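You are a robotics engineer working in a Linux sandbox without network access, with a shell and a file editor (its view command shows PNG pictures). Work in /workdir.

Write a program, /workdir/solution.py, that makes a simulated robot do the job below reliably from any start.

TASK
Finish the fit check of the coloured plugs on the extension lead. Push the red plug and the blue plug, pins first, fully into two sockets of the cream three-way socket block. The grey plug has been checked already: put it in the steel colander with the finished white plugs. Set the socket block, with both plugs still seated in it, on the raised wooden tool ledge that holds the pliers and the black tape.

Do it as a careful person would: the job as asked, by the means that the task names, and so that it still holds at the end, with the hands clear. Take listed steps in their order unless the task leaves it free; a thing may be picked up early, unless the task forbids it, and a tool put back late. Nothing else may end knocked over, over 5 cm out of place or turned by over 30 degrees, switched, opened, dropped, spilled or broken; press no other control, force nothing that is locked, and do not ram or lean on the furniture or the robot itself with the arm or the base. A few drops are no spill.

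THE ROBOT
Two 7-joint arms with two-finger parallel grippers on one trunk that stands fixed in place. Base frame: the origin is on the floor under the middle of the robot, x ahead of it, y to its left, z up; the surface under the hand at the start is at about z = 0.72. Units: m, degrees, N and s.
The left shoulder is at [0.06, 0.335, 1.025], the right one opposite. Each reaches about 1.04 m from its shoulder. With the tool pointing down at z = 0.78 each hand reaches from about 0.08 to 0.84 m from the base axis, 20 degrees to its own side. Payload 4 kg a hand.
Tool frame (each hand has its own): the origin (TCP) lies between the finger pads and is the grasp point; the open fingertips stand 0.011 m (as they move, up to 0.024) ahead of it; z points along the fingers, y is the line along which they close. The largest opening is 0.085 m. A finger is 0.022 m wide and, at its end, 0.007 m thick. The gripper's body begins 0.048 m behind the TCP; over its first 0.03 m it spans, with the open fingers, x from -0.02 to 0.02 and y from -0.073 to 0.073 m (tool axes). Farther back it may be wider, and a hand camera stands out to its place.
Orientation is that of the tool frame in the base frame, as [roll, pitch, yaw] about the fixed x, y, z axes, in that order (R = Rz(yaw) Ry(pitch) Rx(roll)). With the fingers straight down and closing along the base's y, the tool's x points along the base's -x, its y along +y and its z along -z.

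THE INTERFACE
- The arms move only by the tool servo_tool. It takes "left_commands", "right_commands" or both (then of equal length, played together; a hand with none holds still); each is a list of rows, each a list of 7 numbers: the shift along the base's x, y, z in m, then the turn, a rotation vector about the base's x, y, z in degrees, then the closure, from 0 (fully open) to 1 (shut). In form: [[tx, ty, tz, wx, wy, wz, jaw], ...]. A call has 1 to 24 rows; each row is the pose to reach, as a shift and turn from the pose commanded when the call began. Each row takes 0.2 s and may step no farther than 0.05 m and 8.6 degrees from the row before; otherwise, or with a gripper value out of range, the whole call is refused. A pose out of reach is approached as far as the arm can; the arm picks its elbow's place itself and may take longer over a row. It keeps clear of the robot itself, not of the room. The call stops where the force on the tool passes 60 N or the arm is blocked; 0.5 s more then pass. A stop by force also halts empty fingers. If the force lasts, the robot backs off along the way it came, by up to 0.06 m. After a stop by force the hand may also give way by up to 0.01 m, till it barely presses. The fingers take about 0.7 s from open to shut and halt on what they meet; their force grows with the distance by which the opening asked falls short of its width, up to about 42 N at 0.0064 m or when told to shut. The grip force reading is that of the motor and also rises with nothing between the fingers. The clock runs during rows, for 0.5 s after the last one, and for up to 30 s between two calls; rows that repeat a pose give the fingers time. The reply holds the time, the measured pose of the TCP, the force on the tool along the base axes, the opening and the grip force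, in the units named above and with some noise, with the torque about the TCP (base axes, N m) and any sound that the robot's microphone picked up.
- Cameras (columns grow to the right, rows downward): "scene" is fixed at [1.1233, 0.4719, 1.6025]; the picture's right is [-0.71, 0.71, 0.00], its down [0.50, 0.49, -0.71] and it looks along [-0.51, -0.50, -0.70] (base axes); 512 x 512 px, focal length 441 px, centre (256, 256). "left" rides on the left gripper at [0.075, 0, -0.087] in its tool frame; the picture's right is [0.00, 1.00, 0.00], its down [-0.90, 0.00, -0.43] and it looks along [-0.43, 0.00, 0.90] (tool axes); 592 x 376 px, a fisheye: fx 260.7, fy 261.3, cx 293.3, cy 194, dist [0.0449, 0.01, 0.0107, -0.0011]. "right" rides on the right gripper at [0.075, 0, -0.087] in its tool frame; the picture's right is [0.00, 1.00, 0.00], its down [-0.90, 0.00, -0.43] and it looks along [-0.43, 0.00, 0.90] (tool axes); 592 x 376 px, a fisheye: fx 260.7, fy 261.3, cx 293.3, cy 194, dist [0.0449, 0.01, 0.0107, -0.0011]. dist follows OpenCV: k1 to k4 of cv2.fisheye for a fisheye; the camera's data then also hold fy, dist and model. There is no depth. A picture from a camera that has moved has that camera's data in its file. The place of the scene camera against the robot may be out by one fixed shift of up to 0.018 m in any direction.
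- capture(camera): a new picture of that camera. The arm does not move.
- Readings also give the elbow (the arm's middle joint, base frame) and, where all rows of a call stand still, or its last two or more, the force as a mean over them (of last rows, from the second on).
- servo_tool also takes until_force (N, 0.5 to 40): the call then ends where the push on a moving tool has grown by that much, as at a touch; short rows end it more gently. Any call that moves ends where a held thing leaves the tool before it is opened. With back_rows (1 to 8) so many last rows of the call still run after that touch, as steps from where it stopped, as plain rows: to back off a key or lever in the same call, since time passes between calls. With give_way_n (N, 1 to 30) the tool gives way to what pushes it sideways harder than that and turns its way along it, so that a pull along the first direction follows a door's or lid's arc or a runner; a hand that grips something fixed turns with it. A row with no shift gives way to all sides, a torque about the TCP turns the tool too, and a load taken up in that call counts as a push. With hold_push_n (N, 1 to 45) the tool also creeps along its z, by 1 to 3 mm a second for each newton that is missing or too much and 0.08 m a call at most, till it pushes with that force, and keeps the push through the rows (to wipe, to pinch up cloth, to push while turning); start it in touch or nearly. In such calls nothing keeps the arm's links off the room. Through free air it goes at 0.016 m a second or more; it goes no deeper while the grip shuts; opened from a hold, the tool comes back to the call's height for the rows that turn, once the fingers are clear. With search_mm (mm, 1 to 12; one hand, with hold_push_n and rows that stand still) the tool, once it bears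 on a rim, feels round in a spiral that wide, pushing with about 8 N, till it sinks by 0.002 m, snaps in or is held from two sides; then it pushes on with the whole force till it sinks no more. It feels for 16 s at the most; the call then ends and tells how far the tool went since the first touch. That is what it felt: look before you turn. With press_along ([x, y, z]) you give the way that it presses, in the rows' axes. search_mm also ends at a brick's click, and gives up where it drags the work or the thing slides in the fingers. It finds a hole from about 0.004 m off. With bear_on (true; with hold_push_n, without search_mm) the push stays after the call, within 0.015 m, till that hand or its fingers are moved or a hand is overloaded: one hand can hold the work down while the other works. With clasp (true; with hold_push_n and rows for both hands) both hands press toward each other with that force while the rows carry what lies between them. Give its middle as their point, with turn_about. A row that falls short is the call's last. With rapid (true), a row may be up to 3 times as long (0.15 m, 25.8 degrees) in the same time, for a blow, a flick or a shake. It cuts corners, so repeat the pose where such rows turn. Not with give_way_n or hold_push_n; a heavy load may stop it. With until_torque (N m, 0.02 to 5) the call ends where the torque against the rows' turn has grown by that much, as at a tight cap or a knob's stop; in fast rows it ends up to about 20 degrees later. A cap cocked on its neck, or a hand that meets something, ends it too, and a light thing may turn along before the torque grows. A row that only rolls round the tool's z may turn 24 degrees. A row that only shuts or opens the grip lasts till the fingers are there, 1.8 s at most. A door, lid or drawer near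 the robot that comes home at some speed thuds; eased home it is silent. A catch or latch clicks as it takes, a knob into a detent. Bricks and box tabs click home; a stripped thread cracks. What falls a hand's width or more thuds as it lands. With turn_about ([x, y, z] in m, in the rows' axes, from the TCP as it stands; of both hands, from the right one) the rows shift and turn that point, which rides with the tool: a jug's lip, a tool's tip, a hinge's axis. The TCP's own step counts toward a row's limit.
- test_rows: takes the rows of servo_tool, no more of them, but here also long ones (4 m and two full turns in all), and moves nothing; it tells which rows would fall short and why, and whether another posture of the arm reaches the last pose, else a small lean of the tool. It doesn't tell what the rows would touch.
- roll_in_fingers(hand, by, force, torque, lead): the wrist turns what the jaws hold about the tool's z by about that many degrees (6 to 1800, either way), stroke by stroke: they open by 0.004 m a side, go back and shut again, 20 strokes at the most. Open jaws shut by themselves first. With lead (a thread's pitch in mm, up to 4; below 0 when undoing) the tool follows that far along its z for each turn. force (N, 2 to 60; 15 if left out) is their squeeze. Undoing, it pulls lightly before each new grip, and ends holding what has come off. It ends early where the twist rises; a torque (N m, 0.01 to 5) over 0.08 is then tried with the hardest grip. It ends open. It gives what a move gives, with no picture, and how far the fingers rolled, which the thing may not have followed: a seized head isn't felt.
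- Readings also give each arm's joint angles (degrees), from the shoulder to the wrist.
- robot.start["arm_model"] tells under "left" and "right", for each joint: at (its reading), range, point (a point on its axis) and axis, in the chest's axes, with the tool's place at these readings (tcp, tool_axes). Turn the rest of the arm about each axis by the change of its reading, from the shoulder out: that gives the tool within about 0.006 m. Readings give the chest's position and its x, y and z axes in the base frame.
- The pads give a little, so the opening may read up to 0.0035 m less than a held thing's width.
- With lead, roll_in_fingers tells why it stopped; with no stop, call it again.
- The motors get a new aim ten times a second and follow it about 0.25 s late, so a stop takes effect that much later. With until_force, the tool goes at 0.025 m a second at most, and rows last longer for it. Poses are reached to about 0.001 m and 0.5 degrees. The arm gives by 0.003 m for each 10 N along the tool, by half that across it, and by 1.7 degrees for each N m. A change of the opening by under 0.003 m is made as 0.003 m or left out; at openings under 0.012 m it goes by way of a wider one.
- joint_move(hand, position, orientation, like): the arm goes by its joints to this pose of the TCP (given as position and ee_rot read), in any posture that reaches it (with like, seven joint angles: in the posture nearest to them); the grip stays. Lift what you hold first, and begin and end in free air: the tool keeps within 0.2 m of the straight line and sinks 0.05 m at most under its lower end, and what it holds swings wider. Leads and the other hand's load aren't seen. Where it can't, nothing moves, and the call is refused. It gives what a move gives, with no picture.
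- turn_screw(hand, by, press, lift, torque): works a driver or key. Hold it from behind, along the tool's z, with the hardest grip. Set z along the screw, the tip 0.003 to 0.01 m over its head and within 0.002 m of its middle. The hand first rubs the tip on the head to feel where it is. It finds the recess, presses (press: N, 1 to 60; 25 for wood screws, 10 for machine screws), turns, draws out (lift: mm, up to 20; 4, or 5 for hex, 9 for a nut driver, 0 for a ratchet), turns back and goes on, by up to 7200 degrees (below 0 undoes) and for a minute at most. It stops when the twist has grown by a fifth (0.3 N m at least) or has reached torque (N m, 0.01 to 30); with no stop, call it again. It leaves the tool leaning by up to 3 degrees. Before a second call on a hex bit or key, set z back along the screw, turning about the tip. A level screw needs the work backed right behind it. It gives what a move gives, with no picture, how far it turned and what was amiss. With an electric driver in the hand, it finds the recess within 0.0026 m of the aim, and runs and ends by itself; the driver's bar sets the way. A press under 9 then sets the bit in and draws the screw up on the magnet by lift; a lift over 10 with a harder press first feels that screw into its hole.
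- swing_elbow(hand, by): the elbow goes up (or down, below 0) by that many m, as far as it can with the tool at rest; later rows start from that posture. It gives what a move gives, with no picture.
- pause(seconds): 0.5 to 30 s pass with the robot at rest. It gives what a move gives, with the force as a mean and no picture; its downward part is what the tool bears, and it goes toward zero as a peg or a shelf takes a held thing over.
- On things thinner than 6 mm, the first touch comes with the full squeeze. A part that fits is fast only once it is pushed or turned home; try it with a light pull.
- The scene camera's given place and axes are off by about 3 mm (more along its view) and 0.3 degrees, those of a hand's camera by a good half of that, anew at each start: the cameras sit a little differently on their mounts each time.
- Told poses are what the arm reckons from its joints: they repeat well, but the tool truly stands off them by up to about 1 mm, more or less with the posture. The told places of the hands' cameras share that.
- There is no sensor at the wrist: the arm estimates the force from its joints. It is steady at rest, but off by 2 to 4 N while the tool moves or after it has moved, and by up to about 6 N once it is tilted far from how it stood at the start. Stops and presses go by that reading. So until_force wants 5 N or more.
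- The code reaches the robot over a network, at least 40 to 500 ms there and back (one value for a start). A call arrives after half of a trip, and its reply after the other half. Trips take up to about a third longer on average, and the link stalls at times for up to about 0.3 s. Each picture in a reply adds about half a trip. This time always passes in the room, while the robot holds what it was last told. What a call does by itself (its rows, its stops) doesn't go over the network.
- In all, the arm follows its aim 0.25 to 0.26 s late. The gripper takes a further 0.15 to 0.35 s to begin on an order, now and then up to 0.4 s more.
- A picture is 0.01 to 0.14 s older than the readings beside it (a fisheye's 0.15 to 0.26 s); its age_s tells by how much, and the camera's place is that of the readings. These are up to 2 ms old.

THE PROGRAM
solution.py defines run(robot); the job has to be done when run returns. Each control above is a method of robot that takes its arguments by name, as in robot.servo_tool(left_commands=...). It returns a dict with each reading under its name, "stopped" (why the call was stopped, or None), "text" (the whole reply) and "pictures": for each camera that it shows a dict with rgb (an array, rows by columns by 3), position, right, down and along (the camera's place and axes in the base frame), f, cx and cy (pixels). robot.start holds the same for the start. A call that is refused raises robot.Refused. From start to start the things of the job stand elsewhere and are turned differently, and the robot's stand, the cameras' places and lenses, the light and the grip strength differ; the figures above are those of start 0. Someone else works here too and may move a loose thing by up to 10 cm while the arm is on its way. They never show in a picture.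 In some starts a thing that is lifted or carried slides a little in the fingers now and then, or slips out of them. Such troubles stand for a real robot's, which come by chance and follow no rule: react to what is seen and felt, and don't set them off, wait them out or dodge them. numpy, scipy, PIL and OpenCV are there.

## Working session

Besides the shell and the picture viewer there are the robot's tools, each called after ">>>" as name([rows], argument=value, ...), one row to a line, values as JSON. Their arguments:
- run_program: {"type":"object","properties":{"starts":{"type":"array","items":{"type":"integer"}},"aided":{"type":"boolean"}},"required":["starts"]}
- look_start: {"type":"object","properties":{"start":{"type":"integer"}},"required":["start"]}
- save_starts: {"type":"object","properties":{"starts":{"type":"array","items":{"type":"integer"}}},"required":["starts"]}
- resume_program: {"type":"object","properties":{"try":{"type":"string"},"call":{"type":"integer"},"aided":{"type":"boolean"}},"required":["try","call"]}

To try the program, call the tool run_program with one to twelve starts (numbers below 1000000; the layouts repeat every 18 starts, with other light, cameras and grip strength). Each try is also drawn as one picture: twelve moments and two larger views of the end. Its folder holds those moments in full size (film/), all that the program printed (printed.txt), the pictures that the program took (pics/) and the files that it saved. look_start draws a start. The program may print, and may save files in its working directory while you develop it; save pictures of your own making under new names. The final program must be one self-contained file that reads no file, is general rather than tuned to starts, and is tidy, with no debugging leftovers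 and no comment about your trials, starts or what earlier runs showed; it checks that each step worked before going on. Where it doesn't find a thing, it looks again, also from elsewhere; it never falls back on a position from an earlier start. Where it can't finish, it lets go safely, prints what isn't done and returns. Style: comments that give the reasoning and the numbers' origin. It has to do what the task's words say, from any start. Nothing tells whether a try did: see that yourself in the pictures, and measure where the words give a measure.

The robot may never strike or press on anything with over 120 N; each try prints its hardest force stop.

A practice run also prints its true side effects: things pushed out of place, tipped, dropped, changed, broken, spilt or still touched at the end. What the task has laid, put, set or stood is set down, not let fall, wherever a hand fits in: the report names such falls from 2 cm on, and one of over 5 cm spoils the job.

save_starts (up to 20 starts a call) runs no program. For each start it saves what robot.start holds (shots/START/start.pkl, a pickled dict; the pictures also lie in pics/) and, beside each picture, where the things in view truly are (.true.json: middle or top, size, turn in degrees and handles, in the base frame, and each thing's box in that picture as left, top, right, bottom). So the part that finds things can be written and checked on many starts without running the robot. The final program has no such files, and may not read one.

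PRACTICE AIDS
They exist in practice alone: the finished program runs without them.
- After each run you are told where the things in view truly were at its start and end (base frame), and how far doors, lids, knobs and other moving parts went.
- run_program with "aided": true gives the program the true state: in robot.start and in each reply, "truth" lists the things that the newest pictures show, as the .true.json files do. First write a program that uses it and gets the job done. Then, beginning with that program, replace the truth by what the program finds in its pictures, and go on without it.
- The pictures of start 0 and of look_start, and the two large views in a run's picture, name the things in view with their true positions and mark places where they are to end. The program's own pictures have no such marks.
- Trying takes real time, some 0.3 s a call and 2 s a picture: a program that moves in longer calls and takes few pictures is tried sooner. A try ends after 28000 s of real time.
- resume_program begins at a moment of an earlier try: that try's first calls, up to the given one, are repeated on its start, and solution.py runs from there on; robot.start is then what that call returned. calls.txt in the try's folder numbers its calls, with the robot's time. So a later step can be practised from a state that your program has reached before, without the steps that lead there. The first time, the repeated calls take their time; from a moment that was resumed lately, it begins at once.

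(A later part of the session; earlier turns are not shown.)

View /tmp/m.png

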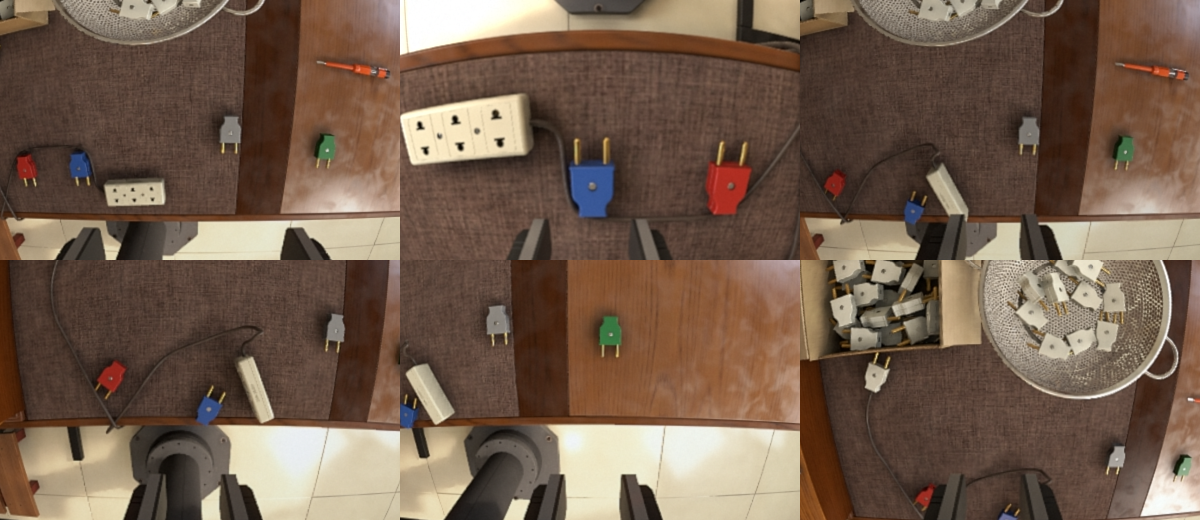

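```bash
cd /workdir && ls && ls dev && cat build.sh && cat src/a_head.py src/b_vision.py
```

```text
build.sh
dev
layouts.txt
pics
runs
shots
solution.py
src
src_v0
src_v1
src_v2
src_v3
start0
aided.py
base.py
cam.py
dist.py
dist2.py
final_v1.py
flip.py
grey.py
kin.py
lg.py
lv.sh
mkslip.py
mont.py
pin.py
probe.py
rp.py
shift.py
slip.py
snap.py
sub.py
sum.sh
t1.py
t2.py
t3.py
t4.py
t5.py
t6.py
t7.py
t8.py
t9.py
unused.py
wood.py
wood2.py
#!/bin/sh
cd /workdir
if [ "$1" = final ]; then cat src/a_head.py src/b_vision.py src/c_motion.py src/d_job.py > solution.py
else cat src/a_head.py src/b_vision.py src/c_motion.py src/d_job.py src/z_dev.py $2 > solution.py; fi
python3 -c "import ast;ast.parse(open('solution.py').read())" && wc -l solution.py
"""Fit check of two plugs on an extension lead.

The plugs lie flat but have to go in pins down, and the desk is too far out for
one hand to turn them so. The left hand therefore lifts a plug by its sides and
passes it to the right one, which takes it from the tail and pushes it straight
down. The right hand then lays the grey plug in the colander, and the left one
sets the block on the ledge.

Everything is found with the hand cameras, heights are confirmed by touch, and
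each thing is looked at again just before it is gripped, as it may have been
moved. Lengths are in m, angles in degrees, forces in N, all in the base frame.
"""
from collections import Counter
from contextlib import suppress
from dataclasses import dataclass, replace
from functools import partial

import cv2
import numpy as np
from scipy.spatial.transform import Rotation

UP = np.array([0.0, 0.0, 1.0])
DESK = 0.72                        # from the task

# Sizes of the things, measured in close-ups from the hand cameras and in the grip.
PLUG_THICK, PLUG_WIDE = 0.015, 0.0285
PLUG_FRONT, PLUG_TAIL = 0.010, -0.027     # along the pins, from the middle of the wide part
PIN_LONG, PIN_RADIUS, PIN_OFFSET = 0.0173, 0.002, 0.0095
BLOCK_LONG, BLOCK_WIDE, BLOCK_HIGH = 0.089, 0.037, 0.021
SOCKET_PITCH = 0.028               # each socket's two holes lie across the block
SEATED_HIGH = BLOCK_HIGH + PLUG_FRONT - PLUG_TAIL
LEAD_THICK = 0.005
COLANDER_RADIUS, COLANDER_HIGH = 0.106, 0.085
LEDGE_WIDE, LEDGE_HIGH = 0.228, 0.085

# The outer sockets leave room for the fingers. The block's x points to its lead; the red
# plug catches in the socket at that end and the blue one at the other, else they sit loose.
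SOCKETS = {"red": SOCKET_PITCH, "blue": -SOCKET_PITCH}

# Outlines seen from above, anticlockwise, in each thing's own axes. Of the ledge only
# the front part is used, and its place is the middle of its front edge.
_side = [(PLUG_FRONT, 0.014), (-0.0105, 0.0137), (-0.018, 0.009), (PLUG_TAIL, 0.0095)]
_square = np.array([(1, 1), (-1, 1), (-1, -1), (1, -1), (1, 1)]) / 2
_ring = np.radians(np.arange(0, 360, 10))
PLUG_OUTLINE = np.array(_side + [(x, -y) for x, y in _side[::-1]] + _side[:1])
EDGE_OUTLINE = _square * [PLUG_FRONT - PLUG_TAIL, PLUG_THICK]     # a plug on its narrow side
BLOCK_OUTLINE = _square * [BLOCK_LONG, BLOCK_WIDE]
LEDGE_FRONT = np.multiply([(1, 1), (0, 1), (0, -1), (1, -1)], [0.11, LEDGE_WIDE / 2])
COLANDER_OUTLINE = COLANDER_RADIUS * np.c_[np.cos(_ring), np.sin(_ring)]
HOLES = np.array([(i * SOCKET_PITCH, j * PIN_OFFSET) for i in (-1, 0, 1) for j in (-1, 1)])
SCREWS = np.array([(-SOCKET_PITCH / 2, 0.0), (SOCKET_PITCH / 2, 0.0)])

# Colours are (log R/G, log B/G, mean log brightness), which the exposure only shifts.
# The desk mat serves as the grey card: pictures are shifted till it has this colour.
MAT_COLOUR = np.array([0.24, -0.10, 4.4])


class Trouble(Exception):
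    """A step did not work out; the message says what was seen or felt."""


class OutOfReach(Trouble):
    """An arm fell short of a pose."""


# --------------------------------------------------------------------------- geometry

def heading(angle):
    """Level unit vector(s) at this angle from the base's x."""
    a = np.radians(angle)
    return np.stack([np.cos(a), np.sin(a), np.zeros_like(a)], -1)


def bearing(vector):
    return float(np.degrees(np.arctan2(vector[1], vector[0])))


def apart(a, b):
    """The level distance between points."""
    return np.linalg.norm((np.asarray(a) - b)[..., :2], axis=-1)


def at_height(point, z):
    return np.array([point[0], point[1], z])


def wrap(angle, near=0.0, period=360.0):
    """The equivalent of an angle that lies closest to `near`."""
    return (angle - near + period / 2) % period - period / 2 + near


def ramp(value, low, high):
    return np.clip((value - low) / (high - low), 0, 1)


def lattice(*axes):
    """All combinations of the given values, as one flat array for each axis."""
    return [values.ravel() for values in np.meshgrid(*axes, indexing="ij")]


@dataclass
class Place:
    """Where a thing stands: the point under its middle, and the way its own x points."""
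    point: np.ndarray
    angle: float = 0.0
    score: float = 0.0
    on_edge: bool = False       # a plug may come to rest so after a fall

    def at(self, along=0.0, across=0.0, height=0.0):
        along, across, height = (np.asarray(v, float)[..., None] for v in (along, across, height))
        return (self.point + along * heading(self.angle) + across * heading(self.angle + 90)
                + height * UP)

    def shifted(self, *where):
        return replace(self, point=self.at(*where))

    def local(self, points):
        """How far the points lie along and across from here."""
        return [(points - self.point) @ heading(self.angle + turn) for turn in (0, 90)]

    def gap(self, points, long, wide):
        """How far the points keep from a rectangle of this size at this place."""
        along, across = self.local(points)
        return np.maximum(np.abs(along) - long / 2, np.abs(across) - wide / 2).min()

    def rated(self, rate):
        return float(rate(lambda *where: self.at(*where)[None])[0])

    def near(self, other, distance, angle):
        return (apart(self.point, other.point) < distance
                and abs(wrap(self.angle - other.angle)) < angle)


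@dataclass
class Grid:
    """A raster over the desk or ledge, on which pictures are laid out as seen from above."""
    low: tuple
    high: tuple
    cell: float = 0.003
    floor: float = DESK

    def points(self, height=0.0):
        xs, ys = (np.arange(a, b, self.cell) for a, b in zip(self.low, self.high))
        return np.stack(np.broadcast_arrays(xs[:, None], ys[None, :], self.floor + height), -1)

    @staticmethod
    def around(point, reach):
        return Grid(point[:2] - reach, point[:2] + reach, floor=point[2])


WORKSPACE = Grid((0.3, -0.6), (0.85, 0.35))      # what the hands reach of the desk

# --------------------------------------------------------------------------- seeing

class View:
    """One hand camera picture, and how much each of its pixels looks like each material."""

    def __init__(self, picture, mat=None):
        """`mat` is the colour that the mat had in this camera's last picture, if any."""
        self.origin = np.float32(picture["position"])
        self.axes = np.float32([picture[k] for k in ("right", "down", "along")])
        self.focal = np.float32([picture["f"], picture["fy"]])
        self.centre = np.float32([picture["cx"], picture["cy"]])
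        self.dist = np.float32([*picture["dist"][::-1], 1.0])
        # The offset of 6 grey levels keeps grain in dark parts from passing as colour.
        logs = np.log(cv2.GaussianBlur(picture["rgb"].astype(np.float32), (0, 0), 0.6) + 6)
        self.colour = np.dstack([logs[..., 0] - logs[..., 1], logs[..., 2] - logs[..., 1],
                                 logs.mean(2)])
        # The hand's own fingers come into the picture about 25 rows under its centre.
        self.clear = np.ones(logs.shape[:2], np.float32)
        self.clear[int(self.centre[1]) + 25:] = 0
        # A camera's colour cast is steady; only its exposure follows what it sees.
        if mat is None:
            self.mat = self.mat_colour(MAT_COLOUR, (0.16, 0.10, 0.06))
        else:
            self.mat = np.append(mat[:2], self.mat_colour(mat, (0.05,))[2])
        self.colour += np.float32(MAT_COLOUR - self.mat)

    def pixels(self, points):
        """OpenCV's fisheye model."""
        seen = (np.float32(points) - self.origin) @ self.axes.T
        radius = np.hypot(seen[..., 0], seen[..., 1]) + 1e-9
        angle = np.arctan2(radius, seen[..., 2])
        spread = angle * np.polyval(self.dist, angle ** 2)
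        return self.centre + self.focal * seen[..., :2] * (spread / radius)[..., None]

    def sample(self, image, points):
        """The image's values at an array of points in the room; 0 outside the picture."""
        points = np.asarray(points)
        where = self.pixels(points.reshape(-1, points.shape[-2], 3)).astype(np.float32)
        values = cv2.remap(image, where[..., 0], where[..., 1], cv2.INTER_LINEAR)
        return values.reshape(points.shape[:-1] + image.shape[2:])

    def mat_colour(self, expected, spreads):
        """The commonest colour on the desk among those near the mat's expected one."""
        points = Grid((0.4, -0.4), (0.8, 0.2), 0.004).points()
        blurred = cv2.GaussianBlur(self.colour, (0, 0), 1.5)
        colours = self.sample(blurred, points)[self.sample(self.clear, points) > 0.99]
        found = expected
        for spread in spreads:
            near = colours[(np.linalg.norm(colours[:, :2] - found[:2], axis=1) < spread)
                           & (np.abs(colours[:, 2] - found[2]) < 0.65)]
            if len(near) < 500:
                return expected
            found = np.median(near, axis=0)
        return found

    def like(self, material):
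        """0 to 1 for each pixel. The limits lie midway between the materials' colours."""
        red, blue, light = np.moveaxis(self.colour, 2, 0)
        light = light - MAT_COLOUR[2]

        def near(r, b, low, high):
            return 1 - ramp(np.hypot(red - r, blue - b), low, high)

        if material == "red":           # wood and the orange tester are short of blue too
            share = ramp(red + 0.8 * np.minimum(blue, 0), 0.4, 0.7)
        elif material == "blue":
            share = ramp(blue - red, 0.1, 0.45) * ramp(blue, 0.0, 0.2)
        elif material == "green":
            share = ramp(-red, 0.05, 0.25) * ramp(-red - blue, 0.1, 0.3)
        elif material == "grey":
            share = near(0.02, 0.02, 0.11, 0.2) * ramp(light, 0.15, 0.4)
        elif material == "cream":
            share = near(0.06, -0.12, 0.2, 0.3) * ramp(light, 0.25, 0.55)
        elif material == "steel":
            share = near(0.06, -0.08, 0.14, 0.24) * ramp(light, 0.0, 0.3)
        elif material == "brass":
            share = ramp(-blue, 0.2, 0.45) * (1 - ramp(red, 0.35, 0.5))
        elif material == "lead":        # told only from the things that it may lie on
            share = near(0.15, -0.07, 0.2, 0.35) * (1 - ramp(light, 0.1, 0.35))
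        elif material == "wood":        # the ledge's, which is yellower than the desk's
            share = ramp(-blue, 0.25, 0.45) * ramp(-blue - red, -0.05, 0.1)
        else:
            share = near(*MAT_COLOUR[:2], 0.08, 0.16) * (1 - ramp(np.abs(light), 0.35, 0.6))
        return share.astype(np.float32)


def best_place(rate, start, shift, turn, steps=3, rounds=4):
    """Search ever finer grids of shifts and turns about `start` for the best rating.

    rate(spread) gives a rating for each candidate, where spread(along, across, height)
    turns points in the thing's axes into an array of candidates by points by 3.
    """
    best = start
    for _ in range(rounds):
        shifts = np.linspace(-shift, shift, 2 * steps + 1)
        turns = np.linspace(-turn, turn, 2 * max(2, int(turn / 10)) + 1) if turn else [0.0]
        dx, dy, angle = lattice(shifts, shifts, turns)
        angle = angle + best.angle
        middle = best.point + np.c_[dx, dy, 0 * dx]
        ahead, left = heading(angle), heading(angle + 90)

        def spread(along, across, height):
            return (middle[:, None] + along[:, None] * ahead[:, None]
                    + across[:, None] * left[:, None] + np.asarray(height)[..., None] * UP)

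        ratings = rate(spread)
        i = int(np.argmax(ratings))
        best = Place(middle[i], float(wrap(angle[i])), float(ratings[i]))
        shift, turn = 1.2 * shift / steps, min(turn / 2, 10)
    return best


def scan(view, rate):
    """The best of all places, 8 mm apart, within 0.3 m of the point under the camera."""
    return best_place(rate, Place(at_height(view.origin, DESK)), 0.3, 0, steps=38, rounds=1)


def best_of(places, least):
    """The best place rated above `least`, or None. A perfect fit of one cue rates 1, and
    each finder's limit lies between what its thing and what the clutter round it rates."""
    return max((p for p in places if p.score > least), key=lambda p: p.score, default=None)


def outline_rating(view, mask, outline, high, gaps):
    """Rates a prism's place: its top is to lie on the mask, its surroundings off it.

    Side faces may be lit or shaded, so they count for neither: beyond an edge that
    faces the camera, the surroundings are taken at the prism's foot.
    """
    points, normals = [], []
    for a, b in zip(outline, outline[1:]):
        length = np.linalg.norm(b - a)
        count = max(1, round(length / (2 * gaps[1])))
        points += [a + (b - a) * (k + 0.5) / count for k in range(count)]
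        normals += [np.array([b[1] - a[1], a[0] - b[0]]) / length] * count
    points, normals = np.array(points), np.array(normals)
    inner = np.vstack([points - gap * normals for gap in gaps])
    outer = np.vstack([points + gap * normals for gap in gaps])

    def rate(spread):
        top, around = spread(*inner.T, high), spread(*outer.T, high)
        facing = np.sum((around - top) * (view.origin - around), -1) > 0
        around[..., 2] -= high * facing
        return view.sample(mask, top).mean(1) - view.sample(mask, around).mean(1)

    return rate


def blobs(view, mask, grid, height, size, most):
    """The points under the strongest blobs of about this radius at this height."""
    points = grid.points(height)
    plan = view.sample(mask, points)
    # Wide patches, such as the floor and glare, are taken out lest their corners count.
    wide = np.ones((int(3 * size / grid.cell) | 1,) * 2, np.uint8)
    plan = cv2.morphologyEx(plan, cv2.MORPH_TOPHAT, wide)
    strength = (cv2.GaussianBlur(plan, (0, 0), 0.6 * size / grid.cell)
                - cv2.GaussianBlur(plan, (0, 0), 1.6 * size / grid.cell))
    found = []
    while len(found) < most and strength.max() > 0.12:
        peak = points[np.unravel_index(np.argmax(strength), strength.shape)]
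        found.append(peak - height * UP)
        strength[apart(points, peak) < 2 * size] = 0
    return found


def find_plug(view, name, grid):
    """A plug of this colour on the desk (its x along the pins), or None."""
    mask, brass = view.like(name), view.like("brass")
    flat = outline_rating(view, mask, PLUG_OUTLINE, PLUG_THICK, (0.001, 0.0025))
    edgewise = outline_rating(view, mask, EDGE_OUTLINE, PLUG_WIDE, (0.001, 0.0025))
    along, across = lattice(PLUG_FRONT + np.linspace(0.006, 0.014, 3), [-PIN_OFFSET, PIN_OFFSET])

    def with_pins(spread):      # the outline alone hardly tells the front from the tail
        on, between = (view.sample(brass, spread(along, across * k, PLUG_THICK / 2)).mean(1)
                       for k in (1.0, 0.2))
        return flat(spread) + 0.15 * (on - between)

    def fit(rough, fine, seed):
        place = best_place(rough, Place(seed), 0.012, 180, steps=4, rounds=2)
        place = best_place(fine, place, 0.002, 5, rounds=3)
        place.on_edge = fine is edgewise
        if name == "grey":
            place.score -= off_grey(view, place)
        return place

    # Steel tools and white plugs share the grey one's hue, so more is tried and asked for it.
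    most, least = (10, 0.65) if name == "grey" else (3, 0.45)
    seeds = blobs(view, mask, grid, PLUG_THICK, 0.015, most)
    lying = best_of([fit(with_pins, flat, seed) for seed in seeds], least)
    if lying and lying.score > 0.75:
        return lying
    return best_of([fit(edgewise, edgewise, seed) for seed in seeds], 0.8) or lying


def off_grey(view, plug):
    """0 for the grey plug, and 0.4 or more for a white one, which is lighter and less blue."""
    across, high = (0.003, PLUG_WIDE) if plug.on_edge else (0.008, PLUG_THICK)
    face = plug.at(*lattice([-0.008, 0, 0.006], [-across, across], [high]))
    _, blue, light = np.median(view.sample(view.colour, face), axis=0)
    whiteness = light - MAT_COLOUR[2] - 6 * blue      # grey 0.5 to 0.7, white from 0.88
    return 2 * max(0.0, abs(whiteness - 0.58) - 0.08)


def darkness(view):
    """How much darker than its bright surroundings a small spot is, from 0 to 1."""
    light = view.colour[..., 2]
    kernel = cv2.getStructuringElement(cv2.MORPH_ELLIPSE, (19, 19))
    closed = cv2.morphologyEx(light, cv2.MORPH_CLOSE, kernel)
    return ((1 - np.exp(light - closed)) * ramp(closed - MAT_COLOUR[2], 0.1, 0.4)).astype("f4")


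def holes_rating(view, holes):
    """Rates a block's place: dark within each round hole, light just outside of it."""
    dark = darkness(view)
    ring = heading(np.arange(0, 360, 45.0))[:, :2]
    inner = np.vstack([hole + 0.0016 * ring for hole in holes])
    # A flat slot joins each hole on its inner side, so only the outer half is ringed.
    arc = heading(np.arange(-10, 191, 25.0))[:, :2]
    outer = np.vstack([hole + 0.0032 * arc * [1, np.sign(hole[1])] for hole in holes])
    return lambda spread: (view.sample(dark, spread(*inner.T, BLOCK_HIGH)).mean(1)
                           - view.sample(dark, spread(*outer.T, BLOCK_HIGH)).mean(1))


def standing_rating(view, name):
    """Rates a block's place by the colour seen where this plug stands if it is seated."""
    mask = view.like(name)
    inside = lattice(SOCKETS[name] + np.array([-0.005, 0.005]), [-0.007, 0.007],
                     np.linspace(BLOCK_HIGH + 0.004, SEATED_HIGH - 0.003, 4))
    return lambda spread: view.sample(mask, spread(*inside)).mean(1)


def find_block(view, grid, seated):
    """The socket block with these plugs in it, or None. Empty, it may be either way round."""
    mask = view.like("cream")
    for name in seated:     # a seated plug hides the block and its surroundings alike
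        mask = np.maximum(mask, 0.6 * view.like(name))
    body = outline_rating(view, mask, BLOCK_OUTLINE, BLOCK_HIGH, (0.002, 0.004))
    taken = [SOCKETS[name] for name in seated]
    holes = holes_rating(view, HOLES[~np.isin(HOLES[:, 0], taken)])
    plugs = [standing_rating(view, name) for name in seated]

    def shape(spread):
        return body(spread) + 0.3 * sum(rate(spread) for rate in plugs)

    seeds = blobs(view, mask, grid, BLOCK_HIGH, 0.022, 8)
    for name in seated:
        seeds += blobs(view, view.like(name), grid, SEATED_HIGH - 0.015, 0.012, 1)
    rough = [best_place(shape, Place(seed), 0.03, 180 if seated else 90, steps=5, rounds=2)
             for seed in seeds]
    return best_of([best_place(lambda spread: shape(spread) + holes(spread), place, 0.005, 6, 4)
                    for place in rough if place.score > 0.4], 0.95)


def lead_on_top(view, name, place, seated):
    """The points where the lead lies on a plug, or on the block clear of its seated plugs."""
    spots = np.transpose(lattice(np.arange(-42, 43) * 0.001, np.arange(-16, 17) * 0.001))
    along, across = spots.T
    if name == "block":
        high, marks = BLOCK_HIGH, [(HOLES, 0.0055), (SCREWS, 0.004)]
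        plain = np.all([np.abs(along - SOCKETS[plug]) > 0.04 for plug in seated], axis=0)
    else:
        high, marks = PLUG_THICK, [(np.zeros((1, 2)), 0.0045)]       # a screw in its middle
        half_wide = np.where(along > -0.008, 0.011, 0.006)           # 3 mm within its outline
        plain = (np.abs(along + 0.008) < 0.015) & (np.abs(across) < half_wide)
    for centres, radius in marks:
        plain = plain & (apart(spots[:, None], centres).min(1) > radius)
    points = place.at(along, across, high)
    covered = points[plain & (view.sample(view.like("lead"), points) > 0.6)]
    return covered if len(covered) >= 15 else covered[:0]      # under 15 mm2 is a speck


def came_along(before, after, block, lift):
    """Whether the block rose by `lift` between two views, rather than staying."""
    points = block.at(*lattice(np.arange(-0.05, 0.05, 0.001), np.arange(-0.025, 0.025, 0.001),
                               [BLOCK_HIGH]))
    points = points[before.sample(before.clear, points) > 0.99]
    was = before.sample(before.like("cream"), points)
    stayed, rose = (np.abs(after.sample(after.like("cream"), points + z * UP) - was).mean()
                    for z in (0, lift))
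    return rose < stayed


def lead_mark(view, block, end):
    """How dark the middle of this end face (+1 or -1) is against the rest of it."""
    across, heights = np.linspace(-0.013, 0.013, 27), np.linspace(0.005, 0.011, 4)
    face = block.at(end * BLOCK_LONG / 2, across[:, None], heights[None, :])
    profile = view.sample(view.colour[..., 2], face).mean(1)
    return np.percentile(profile, 80) - profile[np.abs(across) < 0.007].min()


def pin_to_hole(view, block, name, hand):
    """The level shift that takes a plug, standing on the block beside its socket, over it.

    The camera sees the nearer pin and the nearer holes side by side in one plane, so
    its own errors cancel. `hand` is the place of the TCP, its x toward the camera.
    """
    row = np.sign(heading(hand.angle) @ heading(block.angle + 90)) * PIN_OFFSET
    holes = holes_rating(view, np.array([(SOCKETS[name], row), (0.0, row)]))
    block = best_place(holes, block, 0.005, 0, steps=10, rounds=3)

    # Only the pin is yellow; its edge is sharper in brightness. Its tip is a half sphere.
    edge = PIN_RADIUS * np.vstack([heading(np.linspace(-90, 90, 7))[:, :2], [(-1, 1), (-1, -1)]])

    def rate(spread):
        inside, outside = (view.sample(view.colour, spread(*(k * edge.T), PIN_RADIUS))
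                           for k in (0.55, 1.45))
        step = outside - inside
        return (step[..., 1] + 0.5 * np.minimum(step[..., 2], 0.3)).mean(1)

    expected = Place(at_height(hand.at(PIN_OFFSET), DESK + BLOCK_HIGH), hand.angle)
    pin = best_place(rate, expected, 0.005, 0, steps=10, rounds=3)
    if block.score < 0.2 or pin.score < 0.15:
        return None
    return block.at(SOCKETS[name], row, BLOCK_HIGH) - pin.point


def find_colander(view):
    """The middle of the colander, or None. Its sharp rim tells it from glare on the desk."""
    steel, light = cv2.GaussianBlur(view.like("steel"), (0, 0), 1.5), view.colour[..., 2].copy()

    def rate(spread):
        def rings(image, *radii):
            points = np.vstack([COLANDER_OUTLINE * radius for radius in radii])
            return view.sample(image, spread(*points.T, COLANDER_HIGH))

        rim = np.clip(rings(light, 0.98) - rings(light, 1.05), -0.5, 0.5)
        bowl, around = rings(steel, 0.97, 0.85, 0.6), rings(steel, 1.06, 1.15)
        return bowl.mean(1) - around.mean(1) + rim.mean(1)

    return best_of([best_place(rate, scan(view, rate), 0.01, 0)], 0.72)


def grey_inside(view, middle):
    """Whether the colander shows a plug-sized patch, darker and bluer than the white plugs."""
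    points = Grid(middle[:2] - 0.08, middle[:2] + 0.08, 0.001).points(2 * PLUG_THICK)
    inside = (apart(points, middle) < 0.08) & (view.sample(view.clear, points) > 0.99)
    colours = cv2.GaussianBlur(view.sample(view.colour, points), (0, 0), 1.5)
    red, blue, light = np.moveaxis(colours - np.median(colours[inside], axis=0), 2, 0)
    patch = inside * ramp(blue - red, 0.01, 0.05) * ramp(-light, 0.05, 0.2)
    return cv2.GaussianBlur(patch, (0, 0), 7).max() > 0.2       # the plug 0.3 or more, steel 0.1


def find_ledge(view):
    """The top of the raised wooden ledge (its x away from the robot), or None."""
    # Closing fills in the dark lines of the grain, which are up to 8 pixels wide.
    wood = cv2.morphologyEx(view.like("wood"), cv2.MORPH_CLOSE, np.ones((11, 11), np.uint8))
    wood = cv2.GaussianBlur(wood * view.clear, (0, 0), 1.5)
    top = outline_rating(view, wood, LEDGE_FRONT, LEDGE_HIGH, (0.003, 0.008, 0.02, 0.03))
    foot = best_place(top, scan(view, top), 0.01, 4)
    return best_of([foot.shifted(0, 0, LEDGE_HIGH)], 0.55)


def free_lane(view, ledge):
    """The middle of the widest bare strip across the ledge."""
    along = np.arange(0.025, 0.25, 0.002)       # the first 25 mm are its rounded edge
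    across = np.arange(-LEDGE_WIDE / 2 + 0.015, BLOCK_LONG / 2 + 0.01, 0.002)
    points = ledge.at(along[:, None], across[None, :])
    # Tools are grey or black; the dark lines of the grain are still short of blue.
    timber = np.float32(view.colour[..., 2] > 3) * ramp(-view.colour[..., 1], 0.25, 0.4)
    taken = cv2.GaussianBlur(view.sample(timber * view.clear, points), (0, 0), 1.0).min(1) < 0.4
    taken[[0, -1]] = True
    room = np.abs(along[:, None] - along[taken]).min(1)
    if room.max() < BLOCK_WIDE / 2 + 0.008:
        raise Trouble("cannot see a free place on the ledge")
    return ledge.shifted(along[np.argmax(room)])


def room_on_mat(view):
    """For each point of the workspace, the radius of the bare mat round it."""
    bare = view.sample(view.like("mat") * view.clear, WORKSPACE.points())
    bare = cv2.GaussianBlur(bare, (0, 0), 2.0) > 0.45      # blurred so that the lead passes
    return WORKSPACE.cell * cv2.distanceTransform(bare.astype(np.uint8), cv2.DIST_L2, 5)
```

```bash
cd /workdir && cat src/c_motion.py
```

```text
# --------------------------------------------------------------------------- moving

FINGER_WIDE, FINGER_THICK = 0.022, 0.013     # 7 mm thick at its end, 13 mm higher up
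WRIST_BACK, WRIST_REACH = 0.31, 0.705        # from the arm model, 20 mm short of full stretch
CLEAR = DESK + 0.15     # TCP height at which a held plug passes over the ledge and colander
TIP_GAP = 0.002         # fingertips over the desk in a grip: deep, yet clear of the arm's error
ROWS, ROW_SHIFT, ROW_TURN = 24, 0.04, 8.2    # for one call, within the interface's limits
FULL_OPENING = 0.085
TOUCH = 7               # the force reading is off by up to 4 N in motion
PUSH = 28               # push fits take up to 24 N, and the reading may be 4 N high


def turned(vector):
    return Rotation.from_rotvec(vector, degrees=True).as_matrix()


def attitude(azimuth, lean=0.0):
    """Tool axes with the camera toward `azimuth` and the fingers down, or leaning that way."""
    upright = np.column_stack([heading(azimuth), heading(azimuth - 90), -UP])
    return turned(lean * heading(azimuth - 90)) @ upright


def split(axes):
    """Tool axes as the azimuth of an upright hand and the rotation vector that tilts it."""
    hinge = np.cross(-UP, axes[:, 2])
    size = np.linalg.norm(hinge)
    tilt = hinge / (size + 1e-12) * np.degrees(np.arctan2(size, -axes[2, 2]))
    return bearing(turned(-tilt) @ axes[:, 0]), tilt


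def fingertips(opening):
    """How far the fingertips stand ahead of the TCP: 11 to 24 mm, as they swing on links."""
    return 0.011 + 0.057 * (np.sqrt(1 - (opening / 0.114 - 0.1) ** 2) - 0.764)


def tcp_for(tips, axes, opening):
    """The TCP that puts the lowest edge of the fingertips level with this point, and over it."""
    return tips + FINGER_WIDE / 2 * abs(axes[2, 0]) * UP - fingertips(opening) * axes[:, 2]


class Arm:
    """One arm. It keeps its commanded pose, as rows are relative to that and not to readings."""

    def __init__(self, robot, side, shoulder, middle, rest, posture):
        """`middle` is the azimuth in the middle of the wrist's range, `rest` is (point,
        azimuth) and `posture` the joint angles there that leave each joint most room."""
        self.robot, self.side, self.shoulder = robot, side, np.array(shoulder)
        self.middle, self.rest, self.posture = middle, rest, posture
        self.readings = robot.start
        self.jaw, self.azimuth = 0.0, middle
        self.load = None        # the width of what it holds
        self.mat = None         # the mat's colour in its camera
        self.snapped = False    # whether a plug was heard to catch
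        self.parked = False
        self.adopt_readings()

    @property
    def width(self):
        return self.readings[f"{self.side}_gripper_width"]

    @property
    def height(self):
        return self.readings[f"{self.side}_position"][2]

    def adopt_readings(self):
        self.point = np.array(self.readings[f"{self.side}_position"])
        angles = self.readings[f"{self.side}_ee_rot"]
        self.axes = Rotation.from_euler("xyz", angles, degrees=True).as_matrix()
        self.azimuth = wrap(split(self.axes)[0], self.azimuth)

    def reaches(self, point, axes):
        return np.linalg.norm(point - WRIST_BACK * axes[:, 2] - self.shoulder) < WRIST_REACH

    def check_load(self):
        lost = "left the tool" in self.readings["text"]
        if self.load and (lost or self.width < self.load - 0.005):     # the pads give 3.5 mm
            self.load = None
            raise Trouble(f"a held thing slipped out near the {self.side} hand")

    def look(self):
        view = View(self.robot.capture(camera=self.side)["pictures"][self.side], self.mat)
        self.mat = view.mat
        return view

    def look_from(self, point, axes):
        """A view from this pose, or from as near to it as the arm gets."""
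        with suppress(OutOfReach):
            self.travel(point, axes)
        return self.look()

    def play(self, poses, **options):
        """Run one call of (point, axes) rows; False if it ended at a touch."""
        rows = [np.r_[point - self.point,
                      Rotation.from_matrix(axes @ self.axes.T).as_rotvec(degrees=True),
                      self.jaw].tolist() for point, axes in poses]
        try:
            self.readings = self.robot.servo_tool(**{f"{self.side}_commands": rows}, **options)
        except self.robot.Refused as refusal:
            raise Trouble(f"a move of the {self.side} arm was refused: {refusal}") from refusal
        self.parked = False
        self.snapped |= any(line.startswith("heard") and "snap" in line
                            for line in self.readings["text"].splitlines())
        stopped, short = self.readings["stopped"], "out of reach" in self.readings["text"]
        for _, axes in poses:
            self.azimuth = wrap(split(axes)[0], self.azimuth)
        if stopped or short or "hold_push_n" in options:
            self.adopt_readings()
        else:
            self.point, self.axes = poses[-1]
        self.check_load()
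        if stopped and not options:
            raise Trouble(f"the {self.side} arm was stopped: {stopped}")
        if short:
            raise OutOfReach(f"the {self.side} arm fell short of {np.round(poses[-1][0], 3)}")
        return not stopped

    def move(self, point=None, axes=None, step=ROW_SHIFT, **options):
        """Go straight to a pose, turning the way round that keeps the wrist in its range."""
        start, azimuth, tilt = self.point, self.azimuth, split(self.axes)[1]
        shift = np.zeros(3) if point is None else point - start
        goal, goal_tilt = split(self.axes if axes is None else axes)
        goal = wrap(goal, azimuth)
        if abs(goal - self.middle) > 200:
            goal = wrap(goal, self.middle)
        turn, tip = goal - azimuth, goal_tilt - tilt
        swing = abs(turn) + np.linalg.norm(tip)
        count = 1 + int(max(np.linalg.norm(shift) / step, swing / ROW_TURN))
        poses = [(start + k * shift, turned(tilt + k * tip) @ attitude(azimuth + k * turn))
                 for k in np.arange(1, count + 1) / count]
        return all(self.play(poses[i:i + ROWS], **options) for i in range(0, count, ROWS))

    def rise(self, by):
        self.move(self.point + by * UP)

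    def travel(self, point, axes=None):
        """Go to a pose by way of a height that clears everything on the desk."""
        if apart(point, self.point) > 0.03:
            if self.point[2] < CLEAR - 0.02:
                self.move(at_height(self.point, CLEAR))
            if point[2] < CLEAR:
                self.move(at_height(point, CLEAR), axes)
        self.move(point, axes)

    def lower(self, z, force=TOUCH, step=0.003):
        """Go straight down, to this height at most; True if something stopped the hand."""
        return not self.move(at_height(self.point, z), step=step, until_force=force)

    def aim_fingers(self, opening):
        """Set the opening that the fingers take on during the next move."""
        self.jaw = float(np.clip(1 - opening / FULL_OPENING, 0, 1))

    def open(self, opening):
        self.load = None
        self.aim_fingers(opening)
        self.play([(self.point, self.axes)] * 2)

    def shut(self):
        self.aim_fingers(0)
        self.play([(self.point, self.axes)] * 3)
        return self.width

    def grip(self, point, axes, width, opening, slack):
        """Go down to a pose and shut; True if the fingers then hold a thing of this width."""
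        self.move(point + (BLOCK_HIGH + 0.005) * UP, axes)
        if self.lower(point[2], step=0.005):
            if self.height > point[2] + LEAD_THICK + 0.001:
                return False
            self.rise(0.0015)       # a finger only stood on the lead
        if self.shut() > width + 0.002:     # the lead is caught too, so grip just above it
            self.open(opening)
            self.move(point + (LEAD_THICK + 0.0005 - TIP_GAP) * UP)
            self.shut()
        if -0.0025 < self.width - width < slack:
            self.load = width
        else:
            self.open(opening)
        return self.load is not None

    def park(self):
        """Rise, and go by the joints to the rest pose, which also unwinds the wrist."""
        if self.parked:
            return
        if self.point[2] < DESK + 0.2:
            with suppress(OutOfReach):
                self.move(at_height(self.point, DESK + 0.22))
        point, azimuth = self.rest
        try:
            self.readings = self.robot.joint_move(hand=self.side, position=point,
                                                  orientation=[180, 0, azimuth], like=self.posture)
        except self.robot.Refused:
            self.move(np.array(point), attitude(azimuth))
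        else:
            self.azimuth = azimuth
            self.adopt_readings()
            self.check_load()
            if self.readings["stopped"]:
                raise Trouble(f"the {self.side} arm was stopped: {self.readings['stopped']}")
        self.parked = True
```

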